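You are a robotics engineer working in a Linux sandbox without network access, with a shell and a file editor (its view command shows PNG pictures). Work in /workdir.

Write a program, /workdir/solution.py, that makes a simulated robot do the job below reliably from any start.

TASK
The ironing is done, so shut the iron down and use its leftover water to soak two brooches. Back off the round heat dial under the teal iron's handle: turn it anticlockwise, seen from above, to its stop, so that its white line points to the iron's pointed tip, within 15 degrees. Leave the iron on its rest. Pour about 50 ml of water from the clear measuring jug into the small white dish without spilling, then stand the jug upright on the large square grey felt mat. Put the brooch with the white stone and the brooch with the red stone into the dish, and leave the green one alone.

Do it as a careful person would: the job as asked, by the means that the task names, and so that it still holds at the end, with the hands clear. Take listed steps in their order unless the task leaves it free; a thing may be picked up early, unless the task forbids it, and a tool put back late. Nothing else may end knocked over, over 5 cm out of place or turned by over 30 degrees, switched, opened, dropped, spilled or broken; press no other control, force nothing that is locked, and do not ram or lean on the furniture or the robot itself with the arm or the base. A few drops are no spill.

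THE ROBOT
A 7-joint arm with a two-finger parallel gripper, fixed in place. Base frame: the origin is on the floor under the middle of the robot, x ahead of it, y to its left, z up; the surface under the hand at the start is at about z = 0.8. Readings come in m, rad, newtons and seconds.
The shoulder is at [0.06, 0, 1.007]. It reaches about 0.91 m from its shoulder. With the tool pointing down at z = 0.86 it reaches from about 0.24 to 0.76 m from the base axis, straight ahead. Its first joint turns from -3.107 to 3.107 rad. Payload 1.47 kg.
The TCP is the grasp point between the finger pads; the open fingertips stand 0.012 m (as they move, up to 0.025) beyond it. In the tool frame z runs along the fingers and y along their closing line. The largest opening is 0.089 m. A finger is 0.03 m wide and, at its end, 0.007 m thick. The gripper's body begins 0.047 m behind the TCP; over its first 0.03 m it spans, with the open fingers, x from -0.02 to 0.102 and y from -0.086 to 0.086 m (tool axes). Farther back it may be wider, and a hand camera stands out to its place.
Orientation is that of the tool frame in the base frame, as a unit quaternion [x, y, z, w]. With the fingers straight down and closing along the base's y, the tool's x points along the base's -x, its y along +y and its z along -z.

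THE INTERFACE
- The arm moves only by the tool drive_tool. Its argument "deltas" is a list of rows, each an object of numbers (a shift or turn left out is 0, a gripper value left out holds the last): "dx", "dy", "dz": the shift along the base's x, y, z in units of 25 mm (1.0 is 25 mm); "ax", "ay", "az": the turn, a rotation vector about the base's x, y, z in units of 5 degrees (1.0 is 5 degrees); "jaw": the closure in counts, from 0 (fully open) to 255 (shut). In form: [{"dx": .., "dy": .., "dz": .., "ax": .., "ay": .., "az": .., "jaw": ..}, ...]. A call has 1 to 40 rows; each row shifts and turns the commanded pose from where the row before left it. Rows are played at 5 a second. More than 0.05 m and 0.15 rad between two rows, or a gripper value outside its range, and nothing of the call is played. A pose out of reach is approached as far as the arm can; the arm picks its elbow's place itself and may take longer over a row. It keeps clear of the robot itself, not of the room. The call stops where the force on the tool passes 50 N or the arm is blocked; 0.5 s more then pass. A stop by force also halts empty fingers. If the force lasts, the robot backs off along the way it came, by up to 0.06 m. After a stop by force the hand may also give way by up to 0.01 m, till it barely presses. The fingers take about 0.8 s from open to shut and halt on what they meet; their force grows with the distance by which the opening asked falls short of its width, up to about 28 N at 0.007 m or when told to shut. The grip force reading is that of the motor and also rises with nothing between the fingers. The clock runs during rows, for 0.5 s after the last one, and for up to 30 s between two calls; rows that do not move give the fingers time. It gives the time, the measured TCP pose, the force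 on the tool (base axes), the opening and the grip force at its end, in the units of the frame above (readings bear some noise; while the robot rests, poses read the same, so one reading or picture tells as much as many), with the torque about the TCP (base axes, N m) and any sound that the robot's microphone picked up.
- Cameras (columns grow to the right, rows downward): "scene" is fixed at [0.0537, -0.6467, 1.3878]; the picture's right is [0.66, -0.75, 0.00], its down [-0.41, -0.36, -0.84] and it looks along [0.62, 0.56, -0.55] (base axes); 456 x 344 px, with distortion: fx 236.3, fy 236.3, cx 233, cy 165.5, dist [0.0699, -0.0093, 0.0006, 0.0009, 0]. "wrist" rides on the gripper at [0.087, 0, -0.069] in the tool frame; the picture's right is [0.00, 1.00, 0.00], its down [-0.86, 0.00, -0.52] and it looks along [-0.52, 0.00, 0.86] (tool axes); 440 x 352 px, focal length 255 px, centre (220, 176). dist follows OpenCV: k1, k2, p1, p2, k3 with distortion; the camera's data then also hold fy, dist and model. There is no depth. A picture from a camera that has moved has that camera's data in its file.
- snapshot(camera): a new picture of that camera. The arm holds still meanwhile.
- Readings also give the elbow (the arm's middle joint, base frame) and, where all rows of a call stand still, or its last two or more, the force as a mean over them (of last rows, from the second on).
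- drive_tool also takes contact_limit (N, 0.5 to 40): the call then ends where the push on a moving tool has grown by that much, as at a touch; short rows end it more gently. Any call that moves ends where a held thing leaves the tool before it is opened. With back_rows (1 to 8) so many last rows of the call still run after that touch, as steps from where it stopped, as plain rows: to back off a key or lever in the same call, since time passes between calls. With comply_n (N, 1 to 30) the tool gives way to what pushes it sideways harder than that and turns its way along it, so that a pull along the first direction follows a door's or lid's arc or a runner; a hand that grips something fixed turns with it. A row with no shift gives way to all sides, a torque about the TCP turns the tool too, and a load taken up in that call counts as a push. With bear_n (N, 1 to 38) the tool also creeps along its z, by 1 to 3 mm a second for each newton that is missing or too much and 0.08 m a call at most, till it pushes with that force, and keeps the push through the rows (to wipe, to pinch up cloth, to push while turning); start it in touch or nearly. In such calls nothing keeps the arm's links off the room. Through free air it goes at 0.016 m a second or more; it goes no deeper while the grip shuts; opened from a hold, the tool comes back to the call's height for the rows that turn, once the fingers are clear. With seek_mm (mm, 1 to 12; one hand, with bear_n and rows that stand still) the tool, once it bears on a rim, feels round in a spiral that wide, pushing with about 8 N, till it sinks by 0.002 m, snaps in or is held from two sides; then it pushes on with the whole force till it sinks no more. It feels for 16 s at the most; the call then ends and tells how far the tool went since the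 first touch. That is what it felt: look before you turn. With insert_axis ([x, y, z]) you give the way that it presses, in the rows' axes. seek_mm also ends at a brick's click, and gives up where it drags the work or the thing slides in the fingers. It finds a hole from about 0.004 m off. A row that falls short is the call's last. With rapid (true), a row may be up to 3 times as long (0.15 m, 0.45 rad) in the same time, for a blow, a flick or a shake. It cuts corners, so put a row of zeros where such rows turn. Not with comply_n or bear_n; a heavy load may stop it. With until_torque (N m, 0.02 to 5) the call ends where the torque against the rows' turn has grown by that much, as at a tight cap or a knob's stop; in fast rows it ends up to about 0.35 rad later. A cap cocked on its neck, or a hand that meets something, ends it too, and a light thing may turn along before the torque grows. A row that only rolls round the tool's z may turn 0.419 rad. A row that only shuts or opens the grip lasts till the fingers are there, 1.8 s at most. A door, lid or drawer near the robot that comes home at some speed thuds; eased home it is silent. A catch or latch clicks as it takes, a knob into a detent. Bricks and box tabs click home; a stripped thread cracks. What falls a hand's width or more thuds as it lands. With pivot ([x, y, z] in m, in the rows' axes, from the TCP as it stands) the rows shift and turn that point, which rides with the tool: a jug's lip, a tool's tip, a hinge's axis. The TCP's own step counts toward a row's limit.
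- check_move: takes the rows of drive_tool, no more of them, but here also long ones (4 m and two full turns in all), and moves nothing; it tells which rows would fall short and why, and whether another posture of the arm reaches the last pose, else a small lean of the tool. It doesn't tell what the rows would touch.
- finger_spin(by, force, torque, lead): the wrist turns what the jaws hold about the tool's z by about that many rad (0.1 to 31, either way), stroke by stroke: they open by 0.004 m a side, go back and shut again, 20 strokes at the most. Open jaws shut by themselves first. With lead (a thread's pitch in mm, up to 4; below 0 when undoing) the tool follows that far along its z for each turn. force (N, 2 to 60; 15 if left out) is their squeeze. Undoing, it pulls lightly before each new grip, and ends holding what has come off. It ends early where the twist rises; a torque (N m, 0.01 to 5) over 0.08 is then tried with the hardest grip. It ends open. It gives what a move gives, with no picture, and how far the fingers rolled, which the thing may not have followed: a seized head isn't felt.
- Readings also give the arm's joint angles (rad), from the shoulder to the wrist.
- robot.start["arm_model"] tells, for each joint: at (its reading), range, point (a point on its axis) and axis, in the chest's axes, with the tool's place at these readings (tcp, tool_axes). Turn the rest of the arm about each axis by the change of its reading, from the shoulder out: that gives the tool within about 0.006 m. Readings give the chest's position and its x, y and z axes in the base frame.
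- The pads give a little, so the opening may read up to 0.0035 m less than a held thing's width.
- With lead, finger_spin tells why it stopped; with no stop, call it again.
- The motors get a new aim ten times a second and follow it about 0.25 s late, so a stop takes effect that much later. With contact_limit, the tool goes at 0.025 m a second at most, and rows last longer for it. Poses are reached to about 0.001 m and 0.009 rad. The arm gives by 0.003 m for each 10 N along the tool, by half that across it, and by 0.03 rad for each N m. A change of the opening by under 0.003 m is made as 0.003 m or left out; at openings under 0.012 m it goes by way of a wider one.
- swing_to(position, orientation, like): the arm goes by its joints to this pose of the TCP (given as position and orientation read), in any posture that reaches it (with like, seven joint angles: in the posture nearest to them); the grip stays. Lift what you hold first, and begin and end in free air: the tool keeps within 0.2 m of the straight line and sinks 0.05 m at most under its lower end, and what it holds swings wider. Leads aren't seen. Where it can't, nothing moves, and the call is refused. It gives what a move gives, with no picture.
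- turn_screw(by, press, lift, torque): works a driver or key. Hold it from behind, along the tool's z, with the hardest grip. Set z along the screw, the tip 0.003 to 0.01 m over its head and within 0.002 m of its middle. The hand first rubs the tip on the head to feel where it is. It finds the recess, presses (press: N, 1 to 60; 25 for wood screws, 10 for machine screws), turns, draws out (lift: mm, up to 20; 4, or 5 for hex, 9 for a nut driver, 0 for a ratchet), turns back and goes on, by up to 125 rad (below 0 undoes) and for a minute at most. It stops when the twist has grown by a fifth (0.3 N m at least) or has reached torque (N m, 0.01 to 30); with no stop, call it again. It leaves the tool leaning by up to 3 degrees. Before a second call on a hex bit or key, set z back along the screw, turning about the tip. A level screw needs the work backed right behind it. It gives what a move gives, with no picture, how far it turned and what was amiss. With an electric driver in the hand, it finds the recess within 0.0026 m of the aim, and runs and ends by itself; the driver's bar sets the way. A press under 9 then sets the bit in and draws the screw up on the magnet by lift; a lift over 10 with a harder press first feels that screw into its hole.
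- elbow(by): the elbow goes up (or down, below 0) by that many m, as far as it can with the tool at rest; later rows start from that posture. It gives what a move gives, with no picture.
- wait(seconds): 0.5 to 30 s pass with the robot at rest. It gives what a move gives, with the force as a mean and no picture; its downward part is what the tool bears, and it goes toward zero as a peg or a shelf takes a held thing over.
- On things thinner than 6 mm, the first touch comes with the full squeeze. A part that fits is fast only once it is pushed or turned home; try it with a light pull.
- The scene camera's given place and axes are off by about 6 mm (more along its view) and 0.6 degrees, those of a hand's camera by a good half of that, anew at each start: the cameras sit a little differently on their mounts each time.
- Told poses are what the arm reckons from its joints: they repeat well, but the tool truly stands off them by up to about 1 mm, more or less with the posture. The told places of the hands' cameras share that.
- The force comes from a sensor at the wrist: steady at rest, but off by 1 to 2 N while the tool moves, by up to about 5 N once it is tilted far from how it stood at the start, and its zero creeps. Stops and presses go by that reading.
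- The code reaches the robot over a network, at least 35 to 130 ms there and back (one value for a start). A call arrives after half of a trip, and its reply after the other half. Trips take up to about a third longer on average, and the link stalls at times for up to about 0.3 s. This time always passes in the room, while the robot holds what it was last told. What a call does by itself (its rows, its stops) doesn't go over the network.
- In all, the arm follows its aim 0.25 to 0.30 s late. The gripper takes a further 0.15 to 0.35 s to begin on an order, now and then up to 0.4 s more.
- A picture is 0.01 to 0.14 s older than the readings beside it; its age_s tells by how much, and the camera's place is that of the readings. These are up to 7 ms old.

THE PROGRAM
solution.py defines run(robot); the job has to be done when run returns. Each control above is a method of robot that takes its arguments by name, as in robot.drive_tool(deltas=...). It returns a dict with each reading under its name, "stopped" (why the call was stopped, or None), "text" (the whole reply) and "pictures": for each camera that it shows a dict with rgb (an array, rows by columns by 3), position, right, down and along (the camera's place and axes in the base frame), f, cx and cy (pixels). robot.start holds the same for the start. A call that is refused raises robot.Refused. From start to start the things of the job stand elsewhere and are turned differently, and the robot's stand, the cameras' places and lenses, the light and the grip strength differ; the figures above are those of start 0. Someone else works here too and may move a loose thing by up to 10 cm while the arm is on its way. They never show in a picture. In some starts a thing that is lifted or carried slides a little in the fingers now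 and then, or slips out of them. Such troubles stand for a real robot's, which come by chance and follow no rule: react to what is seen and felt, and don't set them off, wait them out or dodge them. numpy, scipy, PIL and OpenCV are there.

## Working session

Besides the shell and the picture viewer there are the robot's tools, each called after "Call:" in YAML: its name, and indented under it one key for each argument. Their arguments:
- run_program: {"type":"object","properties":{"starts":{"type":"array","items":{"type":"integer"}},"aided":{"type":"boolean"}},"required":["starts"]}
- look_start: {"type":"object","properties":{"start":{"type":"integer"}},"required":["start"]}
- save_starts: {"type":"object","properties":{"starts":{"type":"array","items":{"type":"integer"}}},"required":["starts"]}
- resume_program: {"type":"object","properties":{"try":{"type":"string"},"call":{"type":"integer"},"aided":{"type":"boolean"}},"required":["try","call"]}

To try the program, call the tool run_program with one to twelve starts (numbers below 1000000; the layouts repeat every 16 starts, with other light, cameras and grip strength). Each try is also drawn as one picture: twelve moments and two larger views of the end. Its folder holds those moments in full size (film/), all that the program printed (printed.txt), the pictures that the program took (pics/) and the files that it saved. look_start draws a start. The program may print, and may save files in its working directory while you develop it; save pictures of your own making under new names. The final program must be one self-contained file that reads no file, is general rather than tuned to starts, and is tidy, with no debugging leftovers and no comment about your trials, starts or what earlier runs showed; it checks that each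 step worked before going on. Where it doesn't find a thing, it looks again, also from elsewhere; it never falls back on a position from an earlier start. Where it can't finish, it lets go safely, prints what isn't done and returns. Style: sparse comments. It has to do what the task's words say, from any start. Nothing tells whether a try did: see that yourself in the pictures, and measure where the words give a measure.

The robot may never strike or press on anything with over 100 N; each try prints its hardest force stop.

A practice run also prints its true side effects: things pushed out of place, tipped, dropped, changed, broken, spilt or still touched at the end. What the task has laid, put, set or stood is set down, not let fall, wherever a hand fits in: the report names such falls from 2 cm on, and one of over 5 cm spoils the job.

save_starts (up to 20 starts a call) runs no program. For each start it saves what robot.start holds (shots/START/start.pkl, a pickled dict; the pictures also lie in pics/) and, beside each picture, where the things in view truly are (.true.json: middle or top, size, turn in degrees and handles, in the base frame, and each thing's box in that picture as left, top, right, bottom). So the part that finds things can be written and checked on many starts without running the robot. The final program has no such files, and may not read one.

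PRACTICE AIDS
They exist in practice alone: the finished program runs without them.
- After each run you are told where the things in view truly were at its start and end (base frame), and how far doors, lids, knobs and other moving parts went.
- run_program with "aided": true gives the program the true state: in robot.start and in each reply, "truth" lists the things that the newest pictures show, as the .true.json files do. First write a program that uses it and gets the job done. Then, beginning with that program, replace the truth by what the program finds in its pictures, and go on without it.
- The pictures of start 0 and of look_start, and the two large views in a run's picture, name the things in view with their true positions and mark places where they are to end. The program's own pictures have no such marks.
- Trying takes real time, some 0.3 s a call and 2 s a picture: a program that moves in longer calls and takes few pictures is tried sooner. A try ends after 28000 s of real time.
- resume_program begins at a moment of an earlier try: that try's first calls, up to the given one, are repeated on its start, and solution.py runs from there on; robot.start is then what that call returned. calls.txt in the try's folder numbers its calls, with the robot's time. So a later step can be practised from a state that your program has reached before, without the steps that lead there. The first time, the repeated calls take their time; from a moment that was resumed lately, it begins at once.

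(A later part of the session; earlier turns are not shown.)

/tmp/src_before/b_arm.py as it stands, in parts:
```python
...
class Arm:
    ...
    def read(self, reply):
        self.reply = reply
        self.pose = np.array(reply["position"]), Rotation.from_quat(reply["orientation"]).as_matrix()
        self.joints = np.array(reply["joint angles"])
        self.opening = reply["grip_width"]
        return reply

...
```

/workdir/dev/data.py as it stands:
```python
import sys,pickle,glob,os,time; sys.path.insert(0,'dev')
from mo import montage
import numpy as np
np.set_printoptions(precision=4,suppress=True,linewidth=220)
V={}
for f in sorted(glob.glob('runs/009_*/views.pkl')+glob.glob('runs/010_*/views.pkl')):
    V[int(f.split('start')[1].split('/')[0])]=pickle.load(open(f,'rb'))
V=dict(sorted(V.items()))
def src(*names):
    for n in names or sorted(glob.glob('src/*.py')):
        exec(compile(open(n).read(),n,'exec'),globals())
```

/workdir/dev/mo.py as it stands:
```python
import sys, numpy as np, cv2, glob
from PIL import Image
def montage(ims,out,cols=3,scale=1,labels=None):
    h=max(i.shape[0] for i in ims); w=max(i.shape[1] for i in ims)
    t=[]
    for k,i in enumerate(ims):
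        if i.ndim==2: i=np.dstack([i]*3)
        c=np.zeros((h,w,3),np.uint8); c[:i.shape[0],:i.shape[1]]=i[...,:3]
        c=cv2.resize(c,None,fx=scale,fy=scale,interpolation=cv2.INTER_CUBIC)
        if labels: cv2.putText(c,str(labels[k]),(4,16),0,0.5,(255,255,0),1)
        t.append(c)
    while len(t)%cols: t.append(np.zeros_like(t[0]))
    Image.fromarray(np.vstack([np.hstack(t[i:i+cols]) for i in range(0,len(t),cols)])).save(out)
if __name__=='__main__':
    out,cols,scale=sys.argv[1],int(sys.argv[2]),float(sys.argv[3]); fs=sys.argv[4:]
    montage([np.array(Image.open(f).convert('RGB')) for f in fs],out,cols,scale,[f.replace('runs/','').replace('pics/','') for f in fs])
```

```bash
cd /workdir && cat src/e_job.py
```

```text
# ---------------------------------------------------------------- poses for the work

WANTED_ML, ENOUGH_ML = 50.0, 44.5
TOP_UP_MARGIN = 0.27  # degrees of tilt held back, since too much water cannot be undone
WALL_GRIP = 0.006
OVERLAP_TO_POUR, OVERLAP_TO_CARRY = 0.025, 0.019
CENTRE = np.array([0.42, 0.05, TABLE])
SURVEY = [camera_pose([x, y, TABLE], distance, 0, pitch) for x, y, distance, pitch in (
    (0.29, 0.1, 0.5, -26), (0.56, -0.12, 0.48, 0), (0.54, 0.31, 0.48, 0), (0.42, 0.36, 0.45, -12),
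    (0.66, 0.36, 0.44, 10), (0.3, -0.2, 0.45, -22), (0.72, -0.05, 0.42, 8), (0.48, 0.08, 0.42, -10))]

JUG_WALL = np.vstack([on_wall(np.arange(0, 360, 20.0), [0, 0.035, 0.07, 0.11, JUG_HEIGHT]), LIP])
JUG_HANDLE = np.array([(-x, y, z) for x in (0.06, 0.101) for y in (-0.01, 0.01) for z in (0.03, 0.085, 0.139)])
JUG_POINTS = np.vstack([JUG_WALL, JUG_HANDLE])
BROOCH_POINTS = BROOCH_RADIUS * heading(np.arange(0, 360, 60.0))


def views_of(place, distance):
    """Several tool poses from which to look at a place."""
    out = bearing(place - SHOULDER)
    return [camera_pose(place, distance * far, out + yaw, pitch) for far, yaw, pitch in (
        (1, 0, -15), (1, 45, 0), (1, -20, 10), (1.15, 50, 20), (1.2, -45, 0), (1.3, 0, -28), (1.3, 20, 25))]


def fingers_at(point, yaw, lean, opening):
    """Tool pose that has the lowest edge of the fingertips at the point."""
    axes = tool_axes(yaw, lean)
    return point - axes @ [-0.015 * np.clip(lean / 12, -1, 1), 0, fingertip(opening)], axes


def pinch(angle, lean, side):
    """Tool pose, in the jug's frame, for a pinch of its wall so many degrees round from the spout."""
    depth = 0.024 - 0.03 * abs(np.sin(np.radians(lean)))
    axes = rot_z(angle) @ rot_y(3.0) @ rot_x(lean) @ np.array([[0, side, 0], [side, 0, 0], [0, 0, -1.0]])
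    return heading(angle) * (JUG_RADIUS - 0.055 * depth) + (JUG_HEIGHT - depth) * UP, axes


def pouring(dish, spout, tilt):
    """Pose of the tilted jug with its lip low over the dish and its foot clear of the table."""
    t = np.radians(tilt)
    height = np.interp(tilt, [0, 15, 32], [0.042, 0.044, 0.024]) + JUG_HEIGHT * np.cos(t) - 0.019 * np.sin(t)
    axes = rot_z(spout) @ rot_y(tilt)
    return at_height(dish, TABLE + height) - axes @ LIP, axes


def yaw_of(pose):
    return bearing(pose[1][:, 0])


def tilt_of(pose):
    return np.degrees(np.arctan2(-pose[1][2, 0], pose[1][2, 2]))


def alike(a, b):
    return norm(a[0] - b[0]) < 0.009 and norm(turn_between(a[1], b[1])) < np.radians(9)


def in_tool(points, hold):
    return (points - hold[0]) @ hold[1]


# ---------------------------------------------------------------- the job

class Job:
    """Holds what is known of the room and does the steps."""

    def __init__(self, robot):
        self.arm = Arm(robot)
        self.room = self.arm.room
        self.dish = self.mat = self.iron = self.jug = self.marks = self.wall = None
        self.brooches, self.soaking, self.taken_side, self.tried_yaws = {}, 0, None, []
        self.water, self.tipped = None, False  # millilitres in the jug before the first pour
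        self.trim = -1.3  # degrees added to the reckoned tilt; the first pour falls short on purpose
        self.hold = self.load = None  # the tool's pose in the held thing's frame, and that thing's shape

    # ------------------------------------------------------------ looking

    def pictures(self, poses):
        for pose in poses:
            if self.arm.travel(pose):
                yield self.arm.look()

    def look_for(self, finder, poses, name):
        for picture in self.pictures(poses):
            found = finder(picture)
            if found is not None:
                return found
        raise Unfinished(f"could not find the {name}")

    def on_mat(self, places):
        return np.abs((places - self.mat[0]) @ rot_z(self.mat[1]))[..., :2].max(-1) < MAT_HALF + 0.006

    def support(self, place):
        """The place, put down on the mat or the table."""
        return at_height(place, MAT_TOP if self.on_mat(place) else TABLE)

    def note_dish(self, place):
        self.dish = place
        self.room["dish"] = post(place, DISH_RADIUS, DISH_TOP)

    def note_brooch(self, colour, place):
        self.brooches[colour] = place = self.support(place)
        self.room["brooch " + colour] = post(place, BROOCH_RADIUS, place[2] + 0.01)

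    def note_iron(self, tip, nose):
        self.iron = tip, nose
        for name, start, end, width, top in (
                ("rest", -0.016, 0.285, 0.07, 0.006), ("nose", -0.005, 0.06, 0.035, 0.075),
                ("body", 0.06, 0.278, 0.058, 0.085), ("handle", 0.068, 0.25, 0.018, 0.16)):
            middle = at_height(tip, TABLE) - (start + end) / 2 * heading(nose)
            self.room["iron " + name] = box(middle, [(end - start) / 2, width, top], nose)

    def note_jug(self, foot, spout):
        foot = self.support(foot)
        self.jug = foot, rot_z(spout)
        self.room["jug body"] = post(foot + 0.005 * heading(spout), 0.066, foot[2] + JUG_HEIGHT)
        self.room["jug handle"] = box(foot - 0.08 * heading(spout), [0.021, 0.01, 0.139], spout)
        self.note_wall(max(self.wall, (foot + JUG_POINTS @ self.jug[1].T)[:, 1].max()))

    def note_wall(self, y):
        """The space beyond the farthest thing on the table's left counts as wall."""
        self.wall = y
        self.room["wall"] = side_wall(y + 0.025)

    def survey(self):
        arm, best = self.arm, {}
        self.note_wall(max(0.48, arm.pose[0][1] + 0.06))
        self.room["unknown"] = box([0.85, 0.2, TABLE], [0.45, 0.6, 0.225])
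        if arm.opening < FULL_OPENING - 0.002:
            arm.grip(FULL_OPENING)
        views = self.pictures(SURVEY)
        taken = list(itertools.islice(views, 3))
        mount, fit = calibrate(taken or [arm.look()])
        if fit > 0.8:
            arm.mount = mount

        def find(names, finder):
            """Keep the best sighting of each thing, taking further pictures while one is missing."""
            for i in itertools.count():
                if i == len(taken) and not names <= best.keys():
                    taken.extend(itertools.islice(views, 1))
                if i == len(taken):
                    return
                for name, found in finder(Picture(taken[i].data, arm.mount)):
                    if name and found and (name not in best or found[-1] > best[name][-1]):
                        best[name] = found

        finders = dict(dish=find_dish, mat=find_mat, iron=find_iron, jug=sure_jug_finder(), bottle=find_bottle)
        find({"dish", "mat", "iron", "jug"}, lambda picture: [(name, f(picture)) for name, f in finders.items()])
        if "mat" in best:
            self.mat = best["mat"][:2]
            find({"white", "red", "green"},
                 lambda picture: [(f[0], f[1:]) for f in find_brooches(picture, self.on_mat)])
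        missing = {"dish", "mat", "iron", "jug", "white", "red"} - best.keys()
        if missing:
            raise Unfinished("could not find: " + ", ".join(sorted(missing)))
        del self.room["unknown"]
        self.room["mat"] = box(at_height(self.mat[0], TABLE), [MAT_HALF, MAT_HALF, MAT_TOP - TABLE], self.mat[1])
        if "bottle" in best:
            self.room["bottle"] = post(best["bottle"][0], 0.06, TABLE + 0.23)
        self.note_wall(0.45)
        self.note_dish(best["dish"][0])
        self.note_iron(*best["iron"][:2])
        self.note_jug(*best["jug"][:2])
        for colour in best.keys() & {"red", "white", "green"}:
            self.note_brooch(colour, best[colour][0])

    # ------------------------------------------------------------ the dial

    def see_dial(self):
        """The dial's place, its line's heading and the heading from which the hand gets at it."""
        for _ in range(3):
            tip, nose = self.iron
            middle = at_height(tip - 0.12 * heading(nose), TABLE + 0.05)
            above = [camera_pose(middle, 0.4, yaw, 0) for yaw in (nose + 180, bearing(middle - SHOULDER))] + SURVEY[2:]
            self.note_iron(*self.look_for(find_iron, above, "iron")[:2])
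            tip, nose = self.iron
            guess = at_height(tip - 0.149 * heading(nose), DIAL_TOP)
            side = min(nose - 90, nose + 90, key=lambda a: abs(wrap(a - bearing(guess - SHOULDER))))
            for picture in self.pictures(camera_pose(guess, d, side + a, p)
                                         for d, a, p in ((0.21, 0, 50), (0.23, -15, 46), (0.28, 5, 48))):
                found = find_dial(picture, guess)
                if found is not None and norm(found[0] - guess) < 0.025:
                    return found[0], found[1], side
                if found is not None:
                    break
        raise Unfinished("could not find the dial")

    def turn_dial(self):
        arm, unseen_stops = self.arm, 0
        for _ in range(5):
            dial, mark, side = self.see_dial()
            near = fingers_at(at_height(dial, IRON_DECK + 0.012) - 0.06 * heading(side), side, 82, 0.04)
            outside = shifted(near, 0.03 * UP - 0.02 * heading(side))
            if not arm.travel(outside):
                raise Unfinished("the dial is out of reach")
            arm.move(near, jaw=100)
            found = find_dial(arm.look(), dial)
            if found is None or norm(found[0] - dial) > 0.008:
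                arm.move(outside)
                continue
            mark = mark if found[1] is None else found[1]
            to_go = None if mark is None else (self.iron[1] - mark + 20) % 360 - 20
            stopped = self.wind_dial((dial + found[0]) / 2, side, to_go)
            arm.move(shifted(arm.aim, -0.035 * heading(side)), 0.01)
            arm.move(outside)
            found = find_dial(arm.look(), dial)
            if found is None or found[1] is None:
                unseen_stops += stopped
            elif abs(wrap(found[1] - self.iron[1])) < (9 if stopped else 4):
                return
            if unseen_stops == 3:
                return
        raise Unfinished("the dial is not at its stop")

    def wind_dial(self, dial, side, to_go):
        """Reach in under the handle and turn the dial stroke by stroke. Returns whether it met the stop."""
        arm = self.arm

        def pose(yaw, z, depth=0.006):
            return fingers_at(at_height(dial, z) + depth * heading(yaw), yaw, 82, 0.04)

        # The gap under the handle is narrow, so its floor is found by touch.
        if arm.feel(pose(side, IRON_DECK + 0.006, -0.021), 0.005) \
                or not arm.feel(pose(side, IRON_DECK - 0.006, -0.021), 0.0007, 3):
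            return False
        z = (arm.pose[0] + arm.pose[1] @ [-0.015, 0, fingertip(arm.opening)])[2] + 0.0025
        arm.move(pose(side, z, -0.021))
        if arm.feel(pose(side, z), 0.004, 5):
            return False
        # The torque reading drifts as the hand turns; only a short stroke can feel for the stop finely.
        strokes_to_make = [(14, 0.15)] * (25 if to_go is None else 2)
        if to_go is not None and to_go > 8:
            count = int(np.ceil((to_go - 4) / 36))
            strokes_to_make[:0] = [((to_go - 4) / count, 0.45)] * count
        stopped = False
        for sweep, torque in strokes_to_make:
            angles = side + sweep * np.linspace(-0.6, 0.4, int(sweep / 2) + 2)
            arm.move(pose(angles[0], z), angle=3.5)
            gripped = arm.grip(0.0365) > 0.038
            stopped = gripped and arm.follow([pose(a, z) for a in angles[1:]], until_torque=torque) is not None
            arm.grip(0.054)
            if stopped or not gripped:
                break
        arm.move(pose(side, z), angle=3.5)
        return stopped

    # ------------------------------------------------------------ carrying

    def held_pose(self, measured=False):
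        return compose(self.arm.pose if measured else self.arm.aim, inverse(self.hold))

    def in_hand(self, poses):
        return [compose(pose, self.hold) for pose in poses]

    def way_to(self, goal, margin):
        """Poses that take the held thing upright to the goal, low and clear of all else; or None."""
        arm, start, load = self.arm, self.held_pose(), in_tool(self.load, self.hold)
        spin, out = wrap(yaw_of(goal) - yaw_of(start)), bearing(start[0] - SHOULDER)
        askew = turn_between(np.eye(3), rot_z(-yaw_of(start)) @ start[1])
        hubs = [[SHOULDER + r * heading(out + a)] for a in (10, 20, 0, -15) for r in (0.4, 0.5)]
        detours = [[]] + hubs + [[CENTRE]] + [hub + [CENTRE] for hub in hubs]
        at_start = arm.clearance(arm.joints[None], load=load)[0] - 0.01
        for level, vias, total in itertools.product((0.04, 0.065, 0.11, 0.17), detours,
                                                    (spin, spin - np.copysign(360, spin))):
            if abs(total) > 320:
                continue
            z = max(TABLE + level, min(start[0][2], goal[0][2]))
            places = np.array([start[0], *(at_height(via, z) for via in vias), goal[0]])
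            places[:, 2] = np.maximum(places[:, 2], z)
            legs = norm(np.diff(places, axis=0)) + 1e-3
            turning = np.r_[0, legs[1:]] if vias else legs
            turning = total * turning / turning.sum()
            rows = np.r_[0, np.cumsum(np.maximum(legs / 0.018, np.abs(turning) / 4))]
            stops = np.c_[places, yaw_of(start) + np.r_[0, np.cumsum(turning)]]
            s = rows[-1] * (1 - np.cos(np.linspace(0, np.pi, int(1.4 * rows[-1]) + 3))) / 2
            across = [(x[:3], rot_z(x[3]) @ turn(askew * (1 - done))) for x, done in
                      zip(np.stack([np.interp(s, rows, part) for part in stops.T], 1), s / s[-1])]
            way = line(start, across[0], 0.012, 4) + across[1:] + line(across[-1], goal, 0.012, 4)
            poses = self.in_hand(way)
            checked = poses[::2] + poses[-1:]
            gaps, trails = arm.rehearse([checked], arm.joints, load=load)
            needed = np.minimum(margin, [at_start + 0.1 * norm(place - arm.aim[0]) for place, _ in checked])
            if gaps[0] > -1 and all(arm.clearance(trails[0], load=load) >= needed) and arm.accepts(poses):
                return way
        return None

    def carry(self, way):
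        stopped = self.arm.follow(self.in_hand(way))
        if stopped:
            self.arm.rest()
        if self.arm.opening < (0.0015 if self.load is JUG_POINTS else 0.02):
            raise Slipped("a thing slipped out of the fingers")
        if stopped:
            raise Unfinished(f"the arm was stopped: {stopped}")

    def carry_to_one_of(self, goals):
        for margin, tried in zip((0.012, 0.004), itertools.tee(itertools.islice(goals, 12))):
            for goal in tried:
                way = self.way_to(goal, margin)
                if way is not None:
                    self.carry(way)
                    return True
        return False

    def release(self, opening):
        """Open the fingers and draw them back. Returns where the held thing was."""
        pose, self.hold = self.held_pose(True), None
< truncated lines 311-457 >
            self.hold = compose(inverse(pose), self.arm.pose)
        return picture

    def look_past_jug(self):
        picture, (foot, axes) = self.track_jug(), self.held_pose()
        picture.hide(foot + JUG_WALL @ axes.T)
        picture.hide(foot + JUG_HANDLE @ axes.T)
        return picture

    def overlap(self):
        """How far the fingers still reach down the jug's wall."""
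        return JUG_HEIGHT - backed(self.hold, -fingertip(WALL_GRIP))[0][2]

    def with_jug(self, step, overlap):
        """Do a step with the jug in hand, taking it anew when it has slid, slipped out or is held awkwardly."""
        awkward = False
        for _ in range(6):
            try:
                if self.hold is not None and (awkward or self.overlap() < overlap):
                    self.stand_jug(self.table_spots())
                if self.hold is None:
                    awkward = False
                    self.take_jug()
                if step():
                    return
            except Awkward:
                awkward = True
            except Slipped:
                pose = self.release(self.arm.opening)
                self.note_jug(pose[0], yaw_of(pose))
        raise Unfinished("found no lasting hold on the jug")

    def mat_spots(self):
        span = np.arange(-0.15, 0.151, 0.03)
        spots = self.mat[0] + np.array([(x, y, 0) for x in span for y in span]) @ rot_z(self.mat[1]).T
        space = np.min([norm((spots - place)[:, :2]) + (0.13 if name == "green" else 0)
                        for name, place in dict(self.brooches, dish=self.dish).items()], 0)
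        return spots[np.argsort(norm(spots - SHOULDER) - 3 * np.minimum(space, 0.3))]

    def table_spots(self):
        spots = CENTRE + list(itertools.product(np.arange(-0.12, 0.16, 0.03), np.arange(-0.2, 0.37, 0.03), [0]))
        space = np.min([distance(spots) for name, distance in self.room.items() if name != "table"], 0)
        return spots[np.argsort(norm(spots - self.held_pose()[0]) + 9 * np.maximum(0.08 - space, 0))]

    def lower_jug(self):
        """Go down until the ground bears the jug. Returns the spot under it."""
        arm, hanging = self.arm, self.arm.rest()
        self.track_jug()
        spot, axes = self.support(self.held_pose()[0]), rot_z(yaw_of(self.held_pose()))
        arm.feel(compose((spot + 0.01 * UP, axes), self.hold), 0.003, 3.5)
        for _ in range(4):
            if arm.opening > 0.0015 and not arm.feel(shifted(arm.aim, -0.02 * UP), 0.0008, 3.5):
                continue
            for _ in range(6):
                arm.move(shifted(arm.aim, -0.001 * UP))
                borne = hanging - arm.rest(0.7)
                if borne > 2.5:
                    break
            if borne > 1:
                return spot
        raise Unfinished("the jug did not come down on anything")

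    def stand_jug(self, spots):
        """Set the jug down on one of the spots. Returns whether it is seen to stand there."""
        arm, spout = self.arm, yaw_of(self.held_pose())
        goals = [(spot + 0.028 * UP, rot_z(spout + a)) for spot in spots[:16]
                 for a in (0, 30, -30, 60, -60, 100, -100, 140, -140, 180)]
        paths = [self.in_hand([goal, shifted(goal, -0.035 * UP), shifted(goal, 0.06 * UP)]) for goal in goals]
        gaps = arm.rehearse(paths, load=in_tool(JUG_POINTS, self.hold), ignore=("mat", "table"))[0]
        if not self.carry_to_one_of(itertools.compress(goals, gaps > 0.02)):
            raise Awkward("found no place to stand the jug")
        spot = self.lower_jug()
        hold, pose = self.hold, self.release(0.03)
        self.note_jug(pose[0], yaw_of(pose))
        if not self.jug_stands(arm.look(), hold):
            self.see_jug()
        return norm(self.jug[0] - spot) < 0.04

    def park_jug(self):
        self.with_jug(lambda: self.stand_jug(self.mat_spots()), OVERLAP_TO_CARRY)

    # ------------------------------------------------------------ pouring

    def tip(self, tilt):
        """Tilt the jug over the dish, let the water run and come back. Returns the tilt reached, or None."""
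        arm, home = self.arm, self.held_pose()
        spout = yaw_of(home)

        def tilting(a, b):
            return [pouring(self.dish, spout, t) for t in a + (b - a) * (1 - np.cos(np.linspace(0, np.pi, 22))) / 2]

        forth = line(home, pouring(self.dish, spout, 0), 0.018) + tilting(0, tilt - 6)[1:]
        if not arm.accepts(self.in_hand(forth + [pouring(self.dish, spout, tilt + 1)])):
            return None
        self.tipped = True
        self.carry(forth)
        for _ in range(8):
            self.track_jug()
            short = tilt - tilt_of(self.held_pose(True))
            if short < 0.25:
                break
            goal = pouring(self.dish, spout, tilt_of(self.held_pose()) + (short - 1.5 if short > 2.5 else 0.85 * short))
            self.carry(line(self.held_pose(), goal, 0.003, 1.0 if short > 2.5 else 0.25))
        for _ in range(2):
            if tilt_of(self.held_pose(True)) < tilt + 0.7:
                arm.rest(0.8)
                self.track_jug()
        reached, back = tilt_of(self.held_pose(True)), tilting(tilt_of(self.held_pose()), 0)
        self.carry(back[1:] + line(back[-1], (home[0], back[-1][1]), 0.018))
        return reached

    def read_poured(self, picture):
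        """Millilitres in the dish; where none show even after a full tilt, what has left the jug."""
        seen = dish_water(picture, self.dish)
        if seen > 0 or self.trim < 0:
            return seen
        gone = self.water - jug_water([Picture(picture.data, self.arm.mount, self.arm.opening)], self.held_pose(True))
        return gone if gone > 40 else 0.0

    def fill_dish(self):
        """Pour in steps, measuring after each. Returns False if the jug needs a new grip."""
        shunned = []

        def goals():
            return (pose for pose in self.pour_places(self.hold)
                    if all(abs(wrap(yaw_of(pose) - spout)) > 15 for spout in shunned))

        picture = self.face_dish(goals, self.look_past_jug)
        poured = self.read_poured(picture) if self.tipped else 0.0
        for _ in range(14):
            if poured > ENOUGH_ML or self.overlap() < OVERLAP_TO_POUR:
                return poured > ENOUGH_ML
            reached = self.tip(tilt_that_keeps(self.water - WANTED_ML) + self.trim)
            if reached is None:
                shunned.append(yaw_of(self.held_pose()))
                self.face_dish(goals, self.look_past_jug)
                continue
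            picture = self.look_past_jug()
            found = find_dish(picture, around(self.dish, 0.16))
            if found is None or norm(found[0] - self.dish) > 0.008:
                picture = self.face_dish(goals, self.look_past_jug)
            else:
                self.note_dish(found[0])
            before, poured = poured, self.read_poured(picture)
            if poured > max(before + 3, 10):
                self.trim = reached - tilt_that_keeps(self.water - poured) - TOP_UP_MARGIN
            else:
                self.trim += 0.3 if poured > 10 else 0.7
        raise Unfinished("the dish did not fill")

    def pour(self):
        self.with_jug(self.fill_dish, OVERLAP_TO_POUR)

    # ------------------------------------------------------------ the brooches

    def spot_brooch(self, picture, colour):
        """Note the brooch's place if the picture shows it outside the dish. Returns whether it does."""
        guess, others = self.brooches[colour], [p for c, p in self.brooches.items() if c != colour]
        found = [f for f in find_brooches(picture, self.on_mat, guess[2]) if norm((f[1] - self.dish)[:2]) > DISH_RADIUS]
        faceless = [place for stone, place, fit in found if stone is None and fit > 1.5
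                    and norm(place - guess) < 0.06 and all(norm(place - other) > 0.03 for other in others)]
        places = [place for stone, place, _ in found if stone in (colour, "hidden")] + faceless
        if places:
            self.note_brooch(colour, places[0])
        return bool(places)

    def seek_brooch(self, colour):
        views = views_of(self.brooches[colour], 0.25)[:4] + SURVEY
        return any(self.spot_brooch(picture, colour) for picture in self.pictures(views))

    def reach_over(self, colour):
        """Bring the open fingers over the brooch. Returns the heading, lean and offset of the hand."""
        place = self.brooches[colour]
        yaws = np.r_[bearing(place - SHOULDER) + np.array([0, -30, 30, -60, 60, -90, 90, -130, 130]),
                     self.mat[1] + np.array([0, 90, -90])]
        stances = (0, 0), (0, 0.008), (0, -0.008), (6, -0.005), (12, -0.004), (24, -0.003)
        options = [(yaw, lean, off * heading(yaw)) for lean, off in stances for yaw in yaws]
        paths = [[shifted(fingers_at(place + off, yaw, lean, 0.046), z * UP) for z in (0.07, 0.03, 0.001)]
                 for yaw, lean, off in options]
        ground = ("table", "mat") if self.on_mat(place) else ("table",)
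        gaps, trails = self.arm.rehearse(paths, opening=0.046, ignore=ground + ("brooch " + colour,))
        costs = np.interp(gaps, [-0.003, 0.003, 0.008], [6, 1, 0])
        costs += [lean / 6 + sum(abs(wrap(yaw - tried)) < 10 for tried in self.tried_yaws) for yaw, lean, _ in options]
        for i in np.argsort(costs, kind="stable"):
            if gaps[i] > -0.003 and self.arm.travel(paths[i][0], trails[i, 0]):
                return options[i]
        raise Unfinished(f"the {colour} brooch is out of reach")

    def take_brooch(self, colour):
        """Returns whether the brooch is in the fingers."""
        arm, guess = self.arm, self.brooches[colour]
        arm.grip(0.046)
        yaw, lean, off = self.reach_over(colour)
        in_view = self.spot_brooch(arm.look(), colour)
        if not in_view and not self.seek_brooch(colour):
            raise Unfinished(f"could not find the {colour} brooch")
        place = self.brooches[colour]
        if norm(place - guess) > 0.011:
            return False
        if not in_view:
            yaw, lean, off = self.reach_over(colour)
        down = fingers_at(place + off, yaw, lean, arm.opening)
        arm.move(shifted(down, 0.025 * UP))
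        if not arm.feel(shifted(down, 0.004 * UP), 0.004, 3):
            arm.feel(shifted(down, -0.006 * UP), 0.0008, 3)
        level = place[2] + arm.pose[0][2] - down[0][2]
        if min(abs(level - TABLE), abs(level - MAT_TOP)) < 0.0035:
            # The fingertips sink as they close, and only the brooch's thin edge gives a firm hold.
            arm.move(shifted(arm.aim, (fingertip(0.03) - fingertip(arm.opening) + (0 if lean else 0.0008)) * UP))
            self.tried_yaws.append(yaw)
            if 0.025 < arm.grip(0) < 0.036:
                self.hold, self.load = compose(inverse((at_height(place, level), rot_z(yaw))), arm.aim), BROOCH_POINTS
                self.carry(line(self.held_pose(), (at_height(place, TABLE + 0.04), rot_z(yaw)), 0.006))
                del self.room["brooch " + colour]
                return True
            arm.grip(0.046)
        arm.move(shifted(down, 0.07 * UP))
        return False

    def lay_in_dish(self):
        arm, out = self.arm, bearing(self.dish - SHOULDER)
        taken = out if self.taken_side is None else self.taken_side

        def spot(axes):
            along = heading(bearing(axes[:, 0]))
            return at_height(self.dish, DISH_FLOOR + 0.007) - np.copysign(0.015, along @ heading(taken)) * along, axes

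        def goals():
            poses = [(self.dish + 0.02 * UP, rot_z(out) @ rot_y(lean) @ rot_z(wrap(2 * (taken - out)) / 2 + a))
                     for lean in (0, 8, 16, 24) for a in (0, 30, -30, 60, -60, 90, -90)]
            paths = [self.in_hand([pose, spot(pose[1])]) for pose in poses]
            return itertools.compress(poses, arm.rehearse(paths, ignore=("dish", "table", "mat"))[0] > 0.005)

        self.face_dish(goals, arm.look)
        low = spot(self.held_pose()[1])
        self.carry(line(self.held_pose(), shifted(low, 0.025 * UP), 0.012))
        if arm.feel(compose(low, self.hold), 0.002, 2):
            arm.move(shifted(arm.aim, 0.002 * UP))
        return self.release(max(arm.opening, 0.03) + 0.007)[0]

    def dish_shows(self, count):
        """Whether so many brooches are seen lying in the dish."""
        further = itertools.islice(self.pictures(views_of(self.dish, 0.19)), 2)
        for picture in itertools.chain([self.arm.look()], further):
            found = find_dish(picture, around(self.dish, 0.16))
            if found is not None:
                self.note_dish(found[0])
                load, side = dish_load(picture, self.dish)
                if load > count - 0.45:
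                    self.taken_side = side
                    return True
        return False

    def soak(self, colour):
        self.tried_yaws = []
        for _ in range(12):
            try:
                if not self.take_brooch(colour):
                    continue
                place, laid = self.lay_in_dish(), True
            except Slipped:
                place, laid = self.release(self.arm.opening)[0], False
            self.note_brooch(colour, place)
            if not self.dish_shows(self.soaking + 1):
                if self.seek_brooch(colour):
                    continue
                if not laid:
                    break
            self.soaking += 1
            del self.room["brooch " + colour]
            return
        raise Unfinished(f"could not put the {colour} brooch into the dish")

    # ------------------------------------------------------------ ending

    def retire(self):
        if not any(self.arm.travel(pose) for pose in SURVEY):
            raise Unfinished("found no way up for the hand")

    def let_go(self):
        arm = self.arm
        if self.hold is not None and self.load is JUG_POINTS:
            self.stand_jug(self.table_spots())
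        elif self.hold is not None:
            arm.feel(shifted(arm.aim, -0.2 * UP), 0.003, 2)
            self.release(arm.opening + 0.01)
        else:
            arm.grip(arm.opening + 0.012)
            arm.feel(backed(arm.aim, 0.06), 0.005, 6)
        self.retire()


def run(robot):
    job = Job(robot)
    steps = [("look round", job.survey), ("turn the dial off", job.turn_dial), ("pour 50 ml", job.pour),
             ("stand the jug on the mat", job.park_jug), ("soak the white brooch", lambda: job.soak("white")),
             ("soak the red brooch", lambda: job.soak("red")), ("clear the hand", job.retire)]
    for i, (_, step) in enumerate(steps):
        try:
            step()
        except Exception as trouble:
            print(f"Stopped: {trouble}. Not done: " + "; ".join(name for name, _ in steps[i:]))
            try:
                job.let_go()
            except Exception as further:
                print(f"The hand could not be cleared: {further}")
            return
```

```bash
cd /workdir && sed -n 305,462p src/e_job.py
```

```text
                    return True
        return False

    def release(self, opening):
        """Open the fingers and draw them back. Returns where the held thing was."""
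        pose, self.hold = self.held_pose(True), None
        self.arm.grip(opening)
        self.arm.move(backed(self.arm.aim, 0.075), 0.012)
        return pose

    def face_dish(self, goals, look):
        """Carry the held thing to one of goals(), with the dish in view, wherever that now is."""
        last = self.dish
        guesses = [last + 0.09 * heading(a) for a in range(0, 360, 60)]
        for _ in range(12):
            picture = look() if self.carry_to_one_of(goals()) else None
            if picture is None and self.dish is last:
                raise Awkward("could not get to the dish")
            found = picture and find_dish(picture, around(last, 0.16))
            if found:
                last, shift = found[0], norm(found[0] - self.dish)
                self.note_dish(last)
                if shift < 0.01:
                    return picture
            elif guesses:
                self.note_dish(guesses.pop())
            else:
                break
        self.note_dish(last)
        raise Unfinished("could not find the dish")

    # ------------------------------------------------------------ taking and standing the jug

    def see_jug(self):
        """Find the standing jug from two sides. Returns the millilitres in it."""
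        for _ in range(4):
            guess, pictures, finds = self.jug[0], [], []
            for picture in self.pictures(views_of(guess + 0.11 * UP, 0.26)[1:]):
                found = find_jug(picture, around(guess, 0.14), guess[2])
                if found is not None:
                    pictures.append(picture)
                    finds.append(found)
                    agreeing = [i for i, other in enumerate(finds) if same_jug(found, other)]
                    if len(agreeing) > 1:
                        self.note_jug(*max((finds[i] for i in agreeing), key=lambda f: f[2])[:2])
                        return jug_water([pictures[i] for i in agreeing], self.jug)
                    if norm(found[0] - guess) > 0.03 and found[2] > 1.0:
                        break
            best = max(finds, key=lambda f: f[2], default=None)
            if best is None or best[2] < 0.75:
                best = self.look_for(sure_jug_finder(), SURVEY[2:] + SURVEY[:2], "jug")
            self.note_jug(*best[:2])
        raise Unfinished("could not find the jug")

    def jug_stands(self, picture, hold):
        """Whether its scale or its rim shows the jug where it is thought to stand."""
        pose, fit = fit_marks(picture, scale_marks(), self.jug, hold[0], STANDING, 1.5)
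        if fit > 0.65 and alike(pose, self.jug):
            return True
        found = find_jug(picture, around(self.jug[0], 0.03), self.jug[0][2])
        return found is not None and alike((found[0], rot_z(found[1])), self.jug)

    def sight_places(self, hold):
        """Places below the held jug, in its frame, at which a dish is in full view; nearest to the lip first."""
        view = self.arm.imagine(hold, WALL_GRIP)
        view.hide(JUG_WALL)
        view.hide(JUG_HANDLE)
        span = np.arange(-0.24, 0.25, 0.02)
        places = np.array(list(itertools.product(span, span, (-0.018, -0.04, -0.07, -0.11))))
        places = places[view.seen(circles(places, np.full(len(places), DISH_RADIUS + 0.006), 24)[:, :, 0]).all(1)]
        return places[np.argsort(norm((places - [LIP[0], 0, 0]) * [1, 1, 1.5]))]

    def pour_places(self, hold):
        """Poses of the upright jug, best first, that show the dish and from which it can be poured into."""
        arm, spouts = self.arm, np.arange(0.0, 360.0, 10.0)
        body = dict(opening=WALL_GRIP, load=in_tool(JUG_POINTS, hold), ignore=("jug", "dish"))
        tilts = np.linspace(0, tilt_that_keeps(self.water - WANTED_ML) + 3, 12)
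        gaps, trails = arm.rehearse([[compose(pouring(self.dish, s, t), hold) for t in tilts] for s in spouts], **body)
        good = gaps > 0.008
        ease = ndimage.gaussian_filter1d(good * np.minimum(gaps, 0.02), 2.5, mode="wrap")
        ease *= np.interp(self.dish[0] - LIP[0] * heading(spouts)[:, 0], [0.2, 0.27], [0.7, 1])
        order = [i for i in np.argsort(-ease) if good[i]]
        sights = self.sight_places(hold)
        for places, i in itertools.product((sights[sights[:, 2] > -0.02][:40:2], sights[:60:3]), order):
            foot, axes = pouring(self.dish, spouts[i], 0)
            looks = self.dish - places @ axes.T
            looks = looks[looks[:, 0] > 0.24]
            paths = [[compose((point, axes), hold) for point in np.linspace(foot, look, 7)] for look in looks]
            if paths and (clear := arm.rehearse(paths, trails[i, 0], **body)[0] > 0.012).any():
                yield looks[clear.argmax()], axes

    def pinches(self):
        """Holds on the jug that are in reach and let it be poured, each with the posture to start from."""
        options = [(sign * angle, lean, -sign * facing) for angle in (150, 140, 130, 120, 105, 90, 75)
                   for sign in (1, -1) for lean in (0, 10, -10, 20, -20, 30, -30, 40, -40) for facing in (1, -1)]
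        options.sort(key=lambda o: abs(abs(o[0]) - 140) / 30 + abs(o[1]) / 20 + 0.9 * (o[0] * o[2] > 0)
                     + 0.2 * (o[0] < 0))
        holds = [pinch(*option) for option in options]
        grasps = [compose(self.jug, hold) for hold in holds]
        paths = [[backed(g, 0.08), backed(g, 0.04), g, shifted(g, 0.03 * UP), shifted(g, 0.055 * UP)] for g in grasps]
        gaps, trails = self.arm.rehearse(paths, opening=0.03, ignore=("jug body",))
        for i in np.flatnonzero(gaps > 0.005):
            if next(self.pour_places(holds[i]), None) is not None:
                yield holds[i], trails[i, 0]

    def take_jug(self):
        arm, doubts = self.arm, 0
        for _ in range(8):
            level = self.see_jug()
            self.water = self.water if self.tipped else level
            arm.grip(0.03)
            choices = itertools.islice(self.pinches(), doubts // 2 * 3, None)
            hold = next((h for h, q in choices if arm.travel(backed(compose(self.jug, h), 0.08), q)), None)
            if hold is None:
                raise Unfinished("the jug is out of reach")
            if not self.jug_stands(arm.look(), hold):
                doubts += 1
                continue
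            grasp = compose(self.jug, hold)
            arm.move(backed(grasp, 0.06))
            if arm.feel(grasp, 0.005, 4) or not self.jug_stands(picture := arm.look(), hold):
                doubts += 1
            elif self.lift_jug(picture):
                return
            arm.move(backed(grasp, 0.08), 0.012)
        raise Unfinished("could not get hold of the jug")

    def lift_jug(self, picture):
        """Pinch the wall between the fingers and lift. Returns whether the jug came along."""
        arm, empty = self.arm, self.arm.rest()
        self.marks, self.load = learn_marks(picture, self.jug), JUG_POINTS
        self.hold = compose(inverse(self.jug), arm.pose)
        if 0.0015 < arm.grip(0) < 0.014:
            arm.follow(line(arm.aim, shifted(arm.aim, 0.025 * UP), 0.004))
            grams = (arm.rest() - empty) / 0.00981
            self.track_jug(JUST_TAKEN)
            if arm.opening > 0.0015 and grams > JUG_GRAMS and self.held_pose()[0][2] > self.jug[0][2] + 0.012:
                del self.room["jug body"], self.room["jug handle"]
                if self.tipped:
                    self.trim -= 0.3
                else:
                    self.water = np.median([self.water, jug_water([picture], self.jug), grams - JUG_GRAMS])
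                return True
            arm.feel(shifted(arm.aim, -0.025 * UP), 0.002, 2)
        self.hold = None
        arm.grip(0.03)
        return False

    def track_jug(self, play=HELD):
        """Look how the jug now sits in the fingers."""
        picture = self.arm.look()
        pose, fit = fit_marks(picture, self.marks, self.held_pose(True), self.hold[0], play, 0.9)
        if fit > 0.35:
            self.hold = compose(inverse(pose), self.arm.pose)
        return picture

    def look_past_jug(self):
        picture, (foot, axes) = self.track_jug(), self.held_pose()
```

```bash
cd /workdir && sed -n 95,160p runs/024_start118/calls.txt | paste - - - && ls runs/024_start118/pics | grep png | tr '\n' ' ' && cat dev/base.py
```

```text
95 190.5 s wait	96 190.6 s snapshot	97 192.2 s wait
98 192.3 s snapshot	99 200.1 s drive_tool	100 200.2 s snapshot
101 200.6 s check_move	102 208.0 s drive_tool	103 208.1 s snapshot
104 210.6 s drive_tool	105 210.7 s snapshot	106 215.4 s drive_tool
107 215.5 s snapshot	108 217.1 s wait	109 217.1 s snapshot
110 218.7 s wait	111 218.8 s snapshot	112 226.4 s drive_tool
113 226.5 s snapshot	114 228.3 s check_move	115 234.9 s drive_tool
116 241.1 s drive_tool	117 242.7 s wait	118 242.7 s snapshot
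119 245.0 s drive_tool	120 249.0 s drive_tool	121 250.0 s drive_tool
122 251.3 s wait	123 252.3 s drive_tool	124 253.6 s wait
125 255.9 s drive_tool	126 258.5 s drive_tool	127 258.6 s snapshot
128 261.0 s swing_to	129 261.1 s snapshot	130 264.9 s swing_to
131 264.9 s snapshot	132 269.3 s swing_to	133 269.5 s snapshot
134 274.0 s swing_to	135 274.1 s snapshot	136 278.1 s swing_to
137 278.1 s snapshot	138 281.7 s swing_to	139 281.8 s snapshot
140 285.0 s swing_to	141 285.1 s snapshot	142 288.6 s swing_to
143 288.6 s snapshot	144 292.5 s swing_to	145 292.6 s snapshot
146 295.4 s swing_to	147 295.5 s snapshot	148 298.4 s swing_to
149 298.4 s snapshot	150 301.1 s swing_to	151 301.2 s snapshot
152 303.8 s swing_to	153 303.9 s snapshot	154 306.6 s drive_tool
155 309.6 s drive_tool	156 311.3 s swing_to	
000_scene.png 000_wrist.png 002_wrist.png 005_wrist.png 007_wrist.png 010_wrist.png 012_wrist.png 016_wrist.png 019_wrist.png 064_wrist.png 068_wrist.png 070_wrist.png 076_wrist.png 079_wrist.png 085_wrist.png 091_wrist.png 094_wrist.png 099_wrist.png 102_wrist.png 108_wrist.png 112_wrist.png 115_wrist.png 118_wrist.png 120_wrist.png 122_wrist.png 124_wrist.png 127_wrist.png 130_wrist.png 132_wrist.png 135_wrist.png 137_wrist.png 139_wrist.png 142_wrist.png 148_wrist.png 158_wrist.png 160_wrist.png 162_wrist.png 165_wrist.png 167_wrist.png 169_wrist.png 171_wrist.png 174_wrist.png 176_wrist.png 178_wrist.png 180_wrist.png 182_wrist.png 185_wrist.png 187_wrist.png exec(open('dev/data.py').read()); src()
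def loadrun(r):
    L=pickle.load(open(f'runs/{r}/looks.pkl','rb')); return [l for l in L if 'wrist' in l['pics']]
P=lambda l: Picture(l['pics']['wrist'],l['mount'],l['opening'])
def tj(l): return next((t for t in l['truth'] if t['name']=='measuring jug'),None)
def tpose(T,z): return at_height(np.array(T['centre'])-0.0148*heading(T['yaw']),z),rot_z(T['yaw']+180)
```

View /workdir/runs/024_start118/film.png

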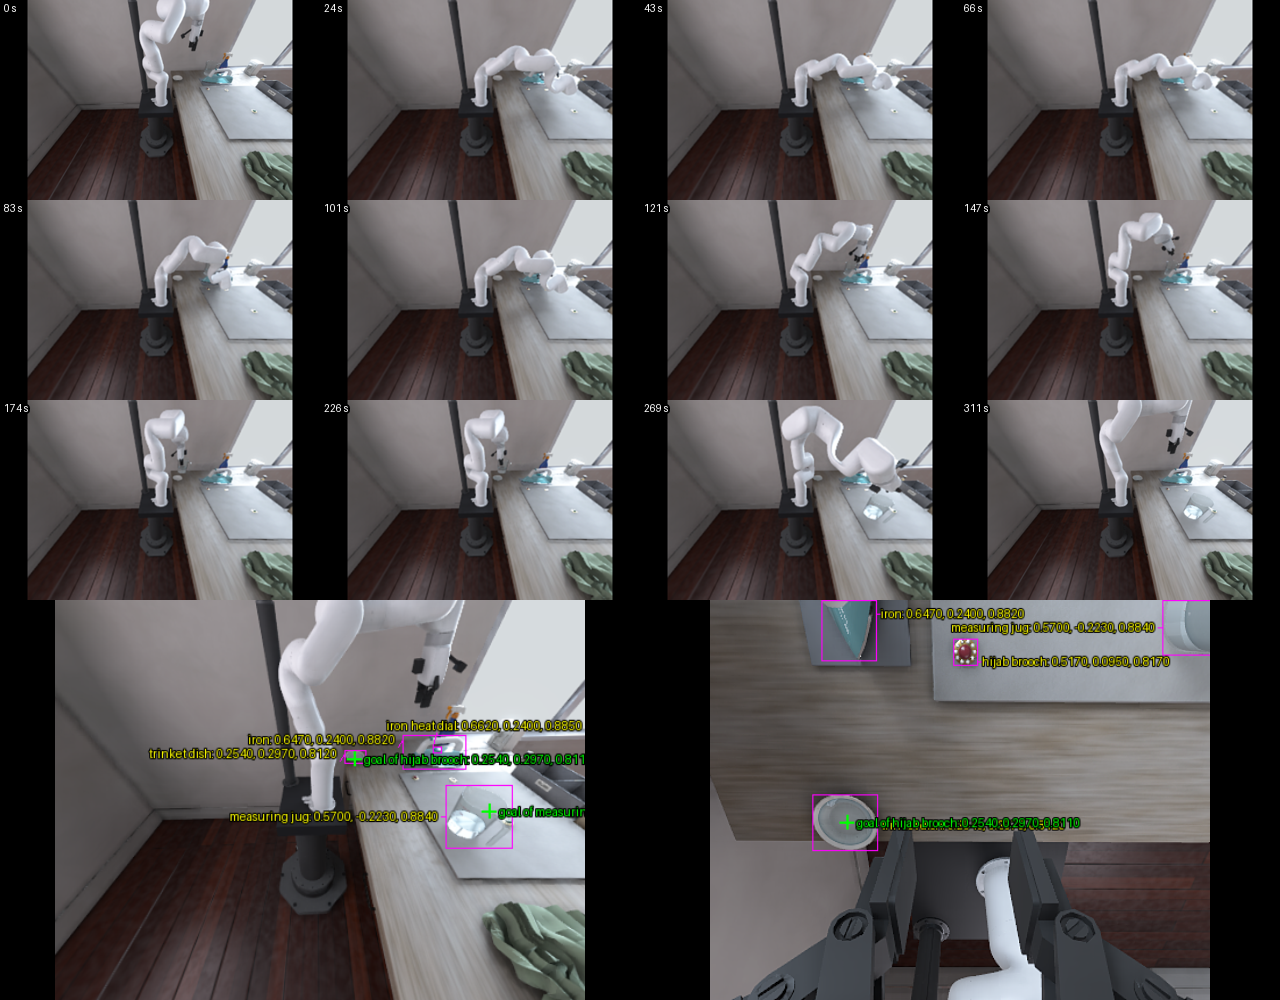

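```bash
cd /workdir && cat > /tmp/m.py <<'E'
exec(open('dev/base.py').read())
from PIL import Image
import glob
fs=sorted(glob.glob('runs/024_start118/pics/*_wrist.png'))
fs=[f for f in fs if int(f.split('/')[-1][:3])>=148][:12]
montage([np.array(Image.open(f).convert('RGB')) for f in fs],'out/a.png',4,1,[f.split('/')[-1][:3] for f in fs])
E
python3 /tmp/m.py; cat dev/data.py | head -40; cat runs/024_start118/pics/158_wrist.json
```

```text
import sys,pickle,glob,os,time; sys.path.insert(0,'dev')
from mo import montage
import numpy as np
np.set_printoptions(precision=4,suppress=True,linewidth=220)
V={}
for f in sorted(glob.glob('runs/009_*/views.pkl')+glob.glob('runs/010_*/views.pkl')):
    V[int(f.split('start')[1].split('/')[0])]=pickle.load(open(f,'rb'))
V=dict(sorted(V.items()))
def src(*names):
    for n in names or sorted(glob.glob('src/*.py')):
        exec(compile(open(n).read(),n,'exec'),globals())
{"position": [0.4535, -0.1362, 1.0622], "right": [0.8525, 0.5203, 0.0511], "down": [0.3492, -0.6393, 0.685], "along": [0.3892, -0.5661, -0.7267], "f": 255.4, "cx": 220.0, "cy": 176.0, "age_s": 0.041}
```

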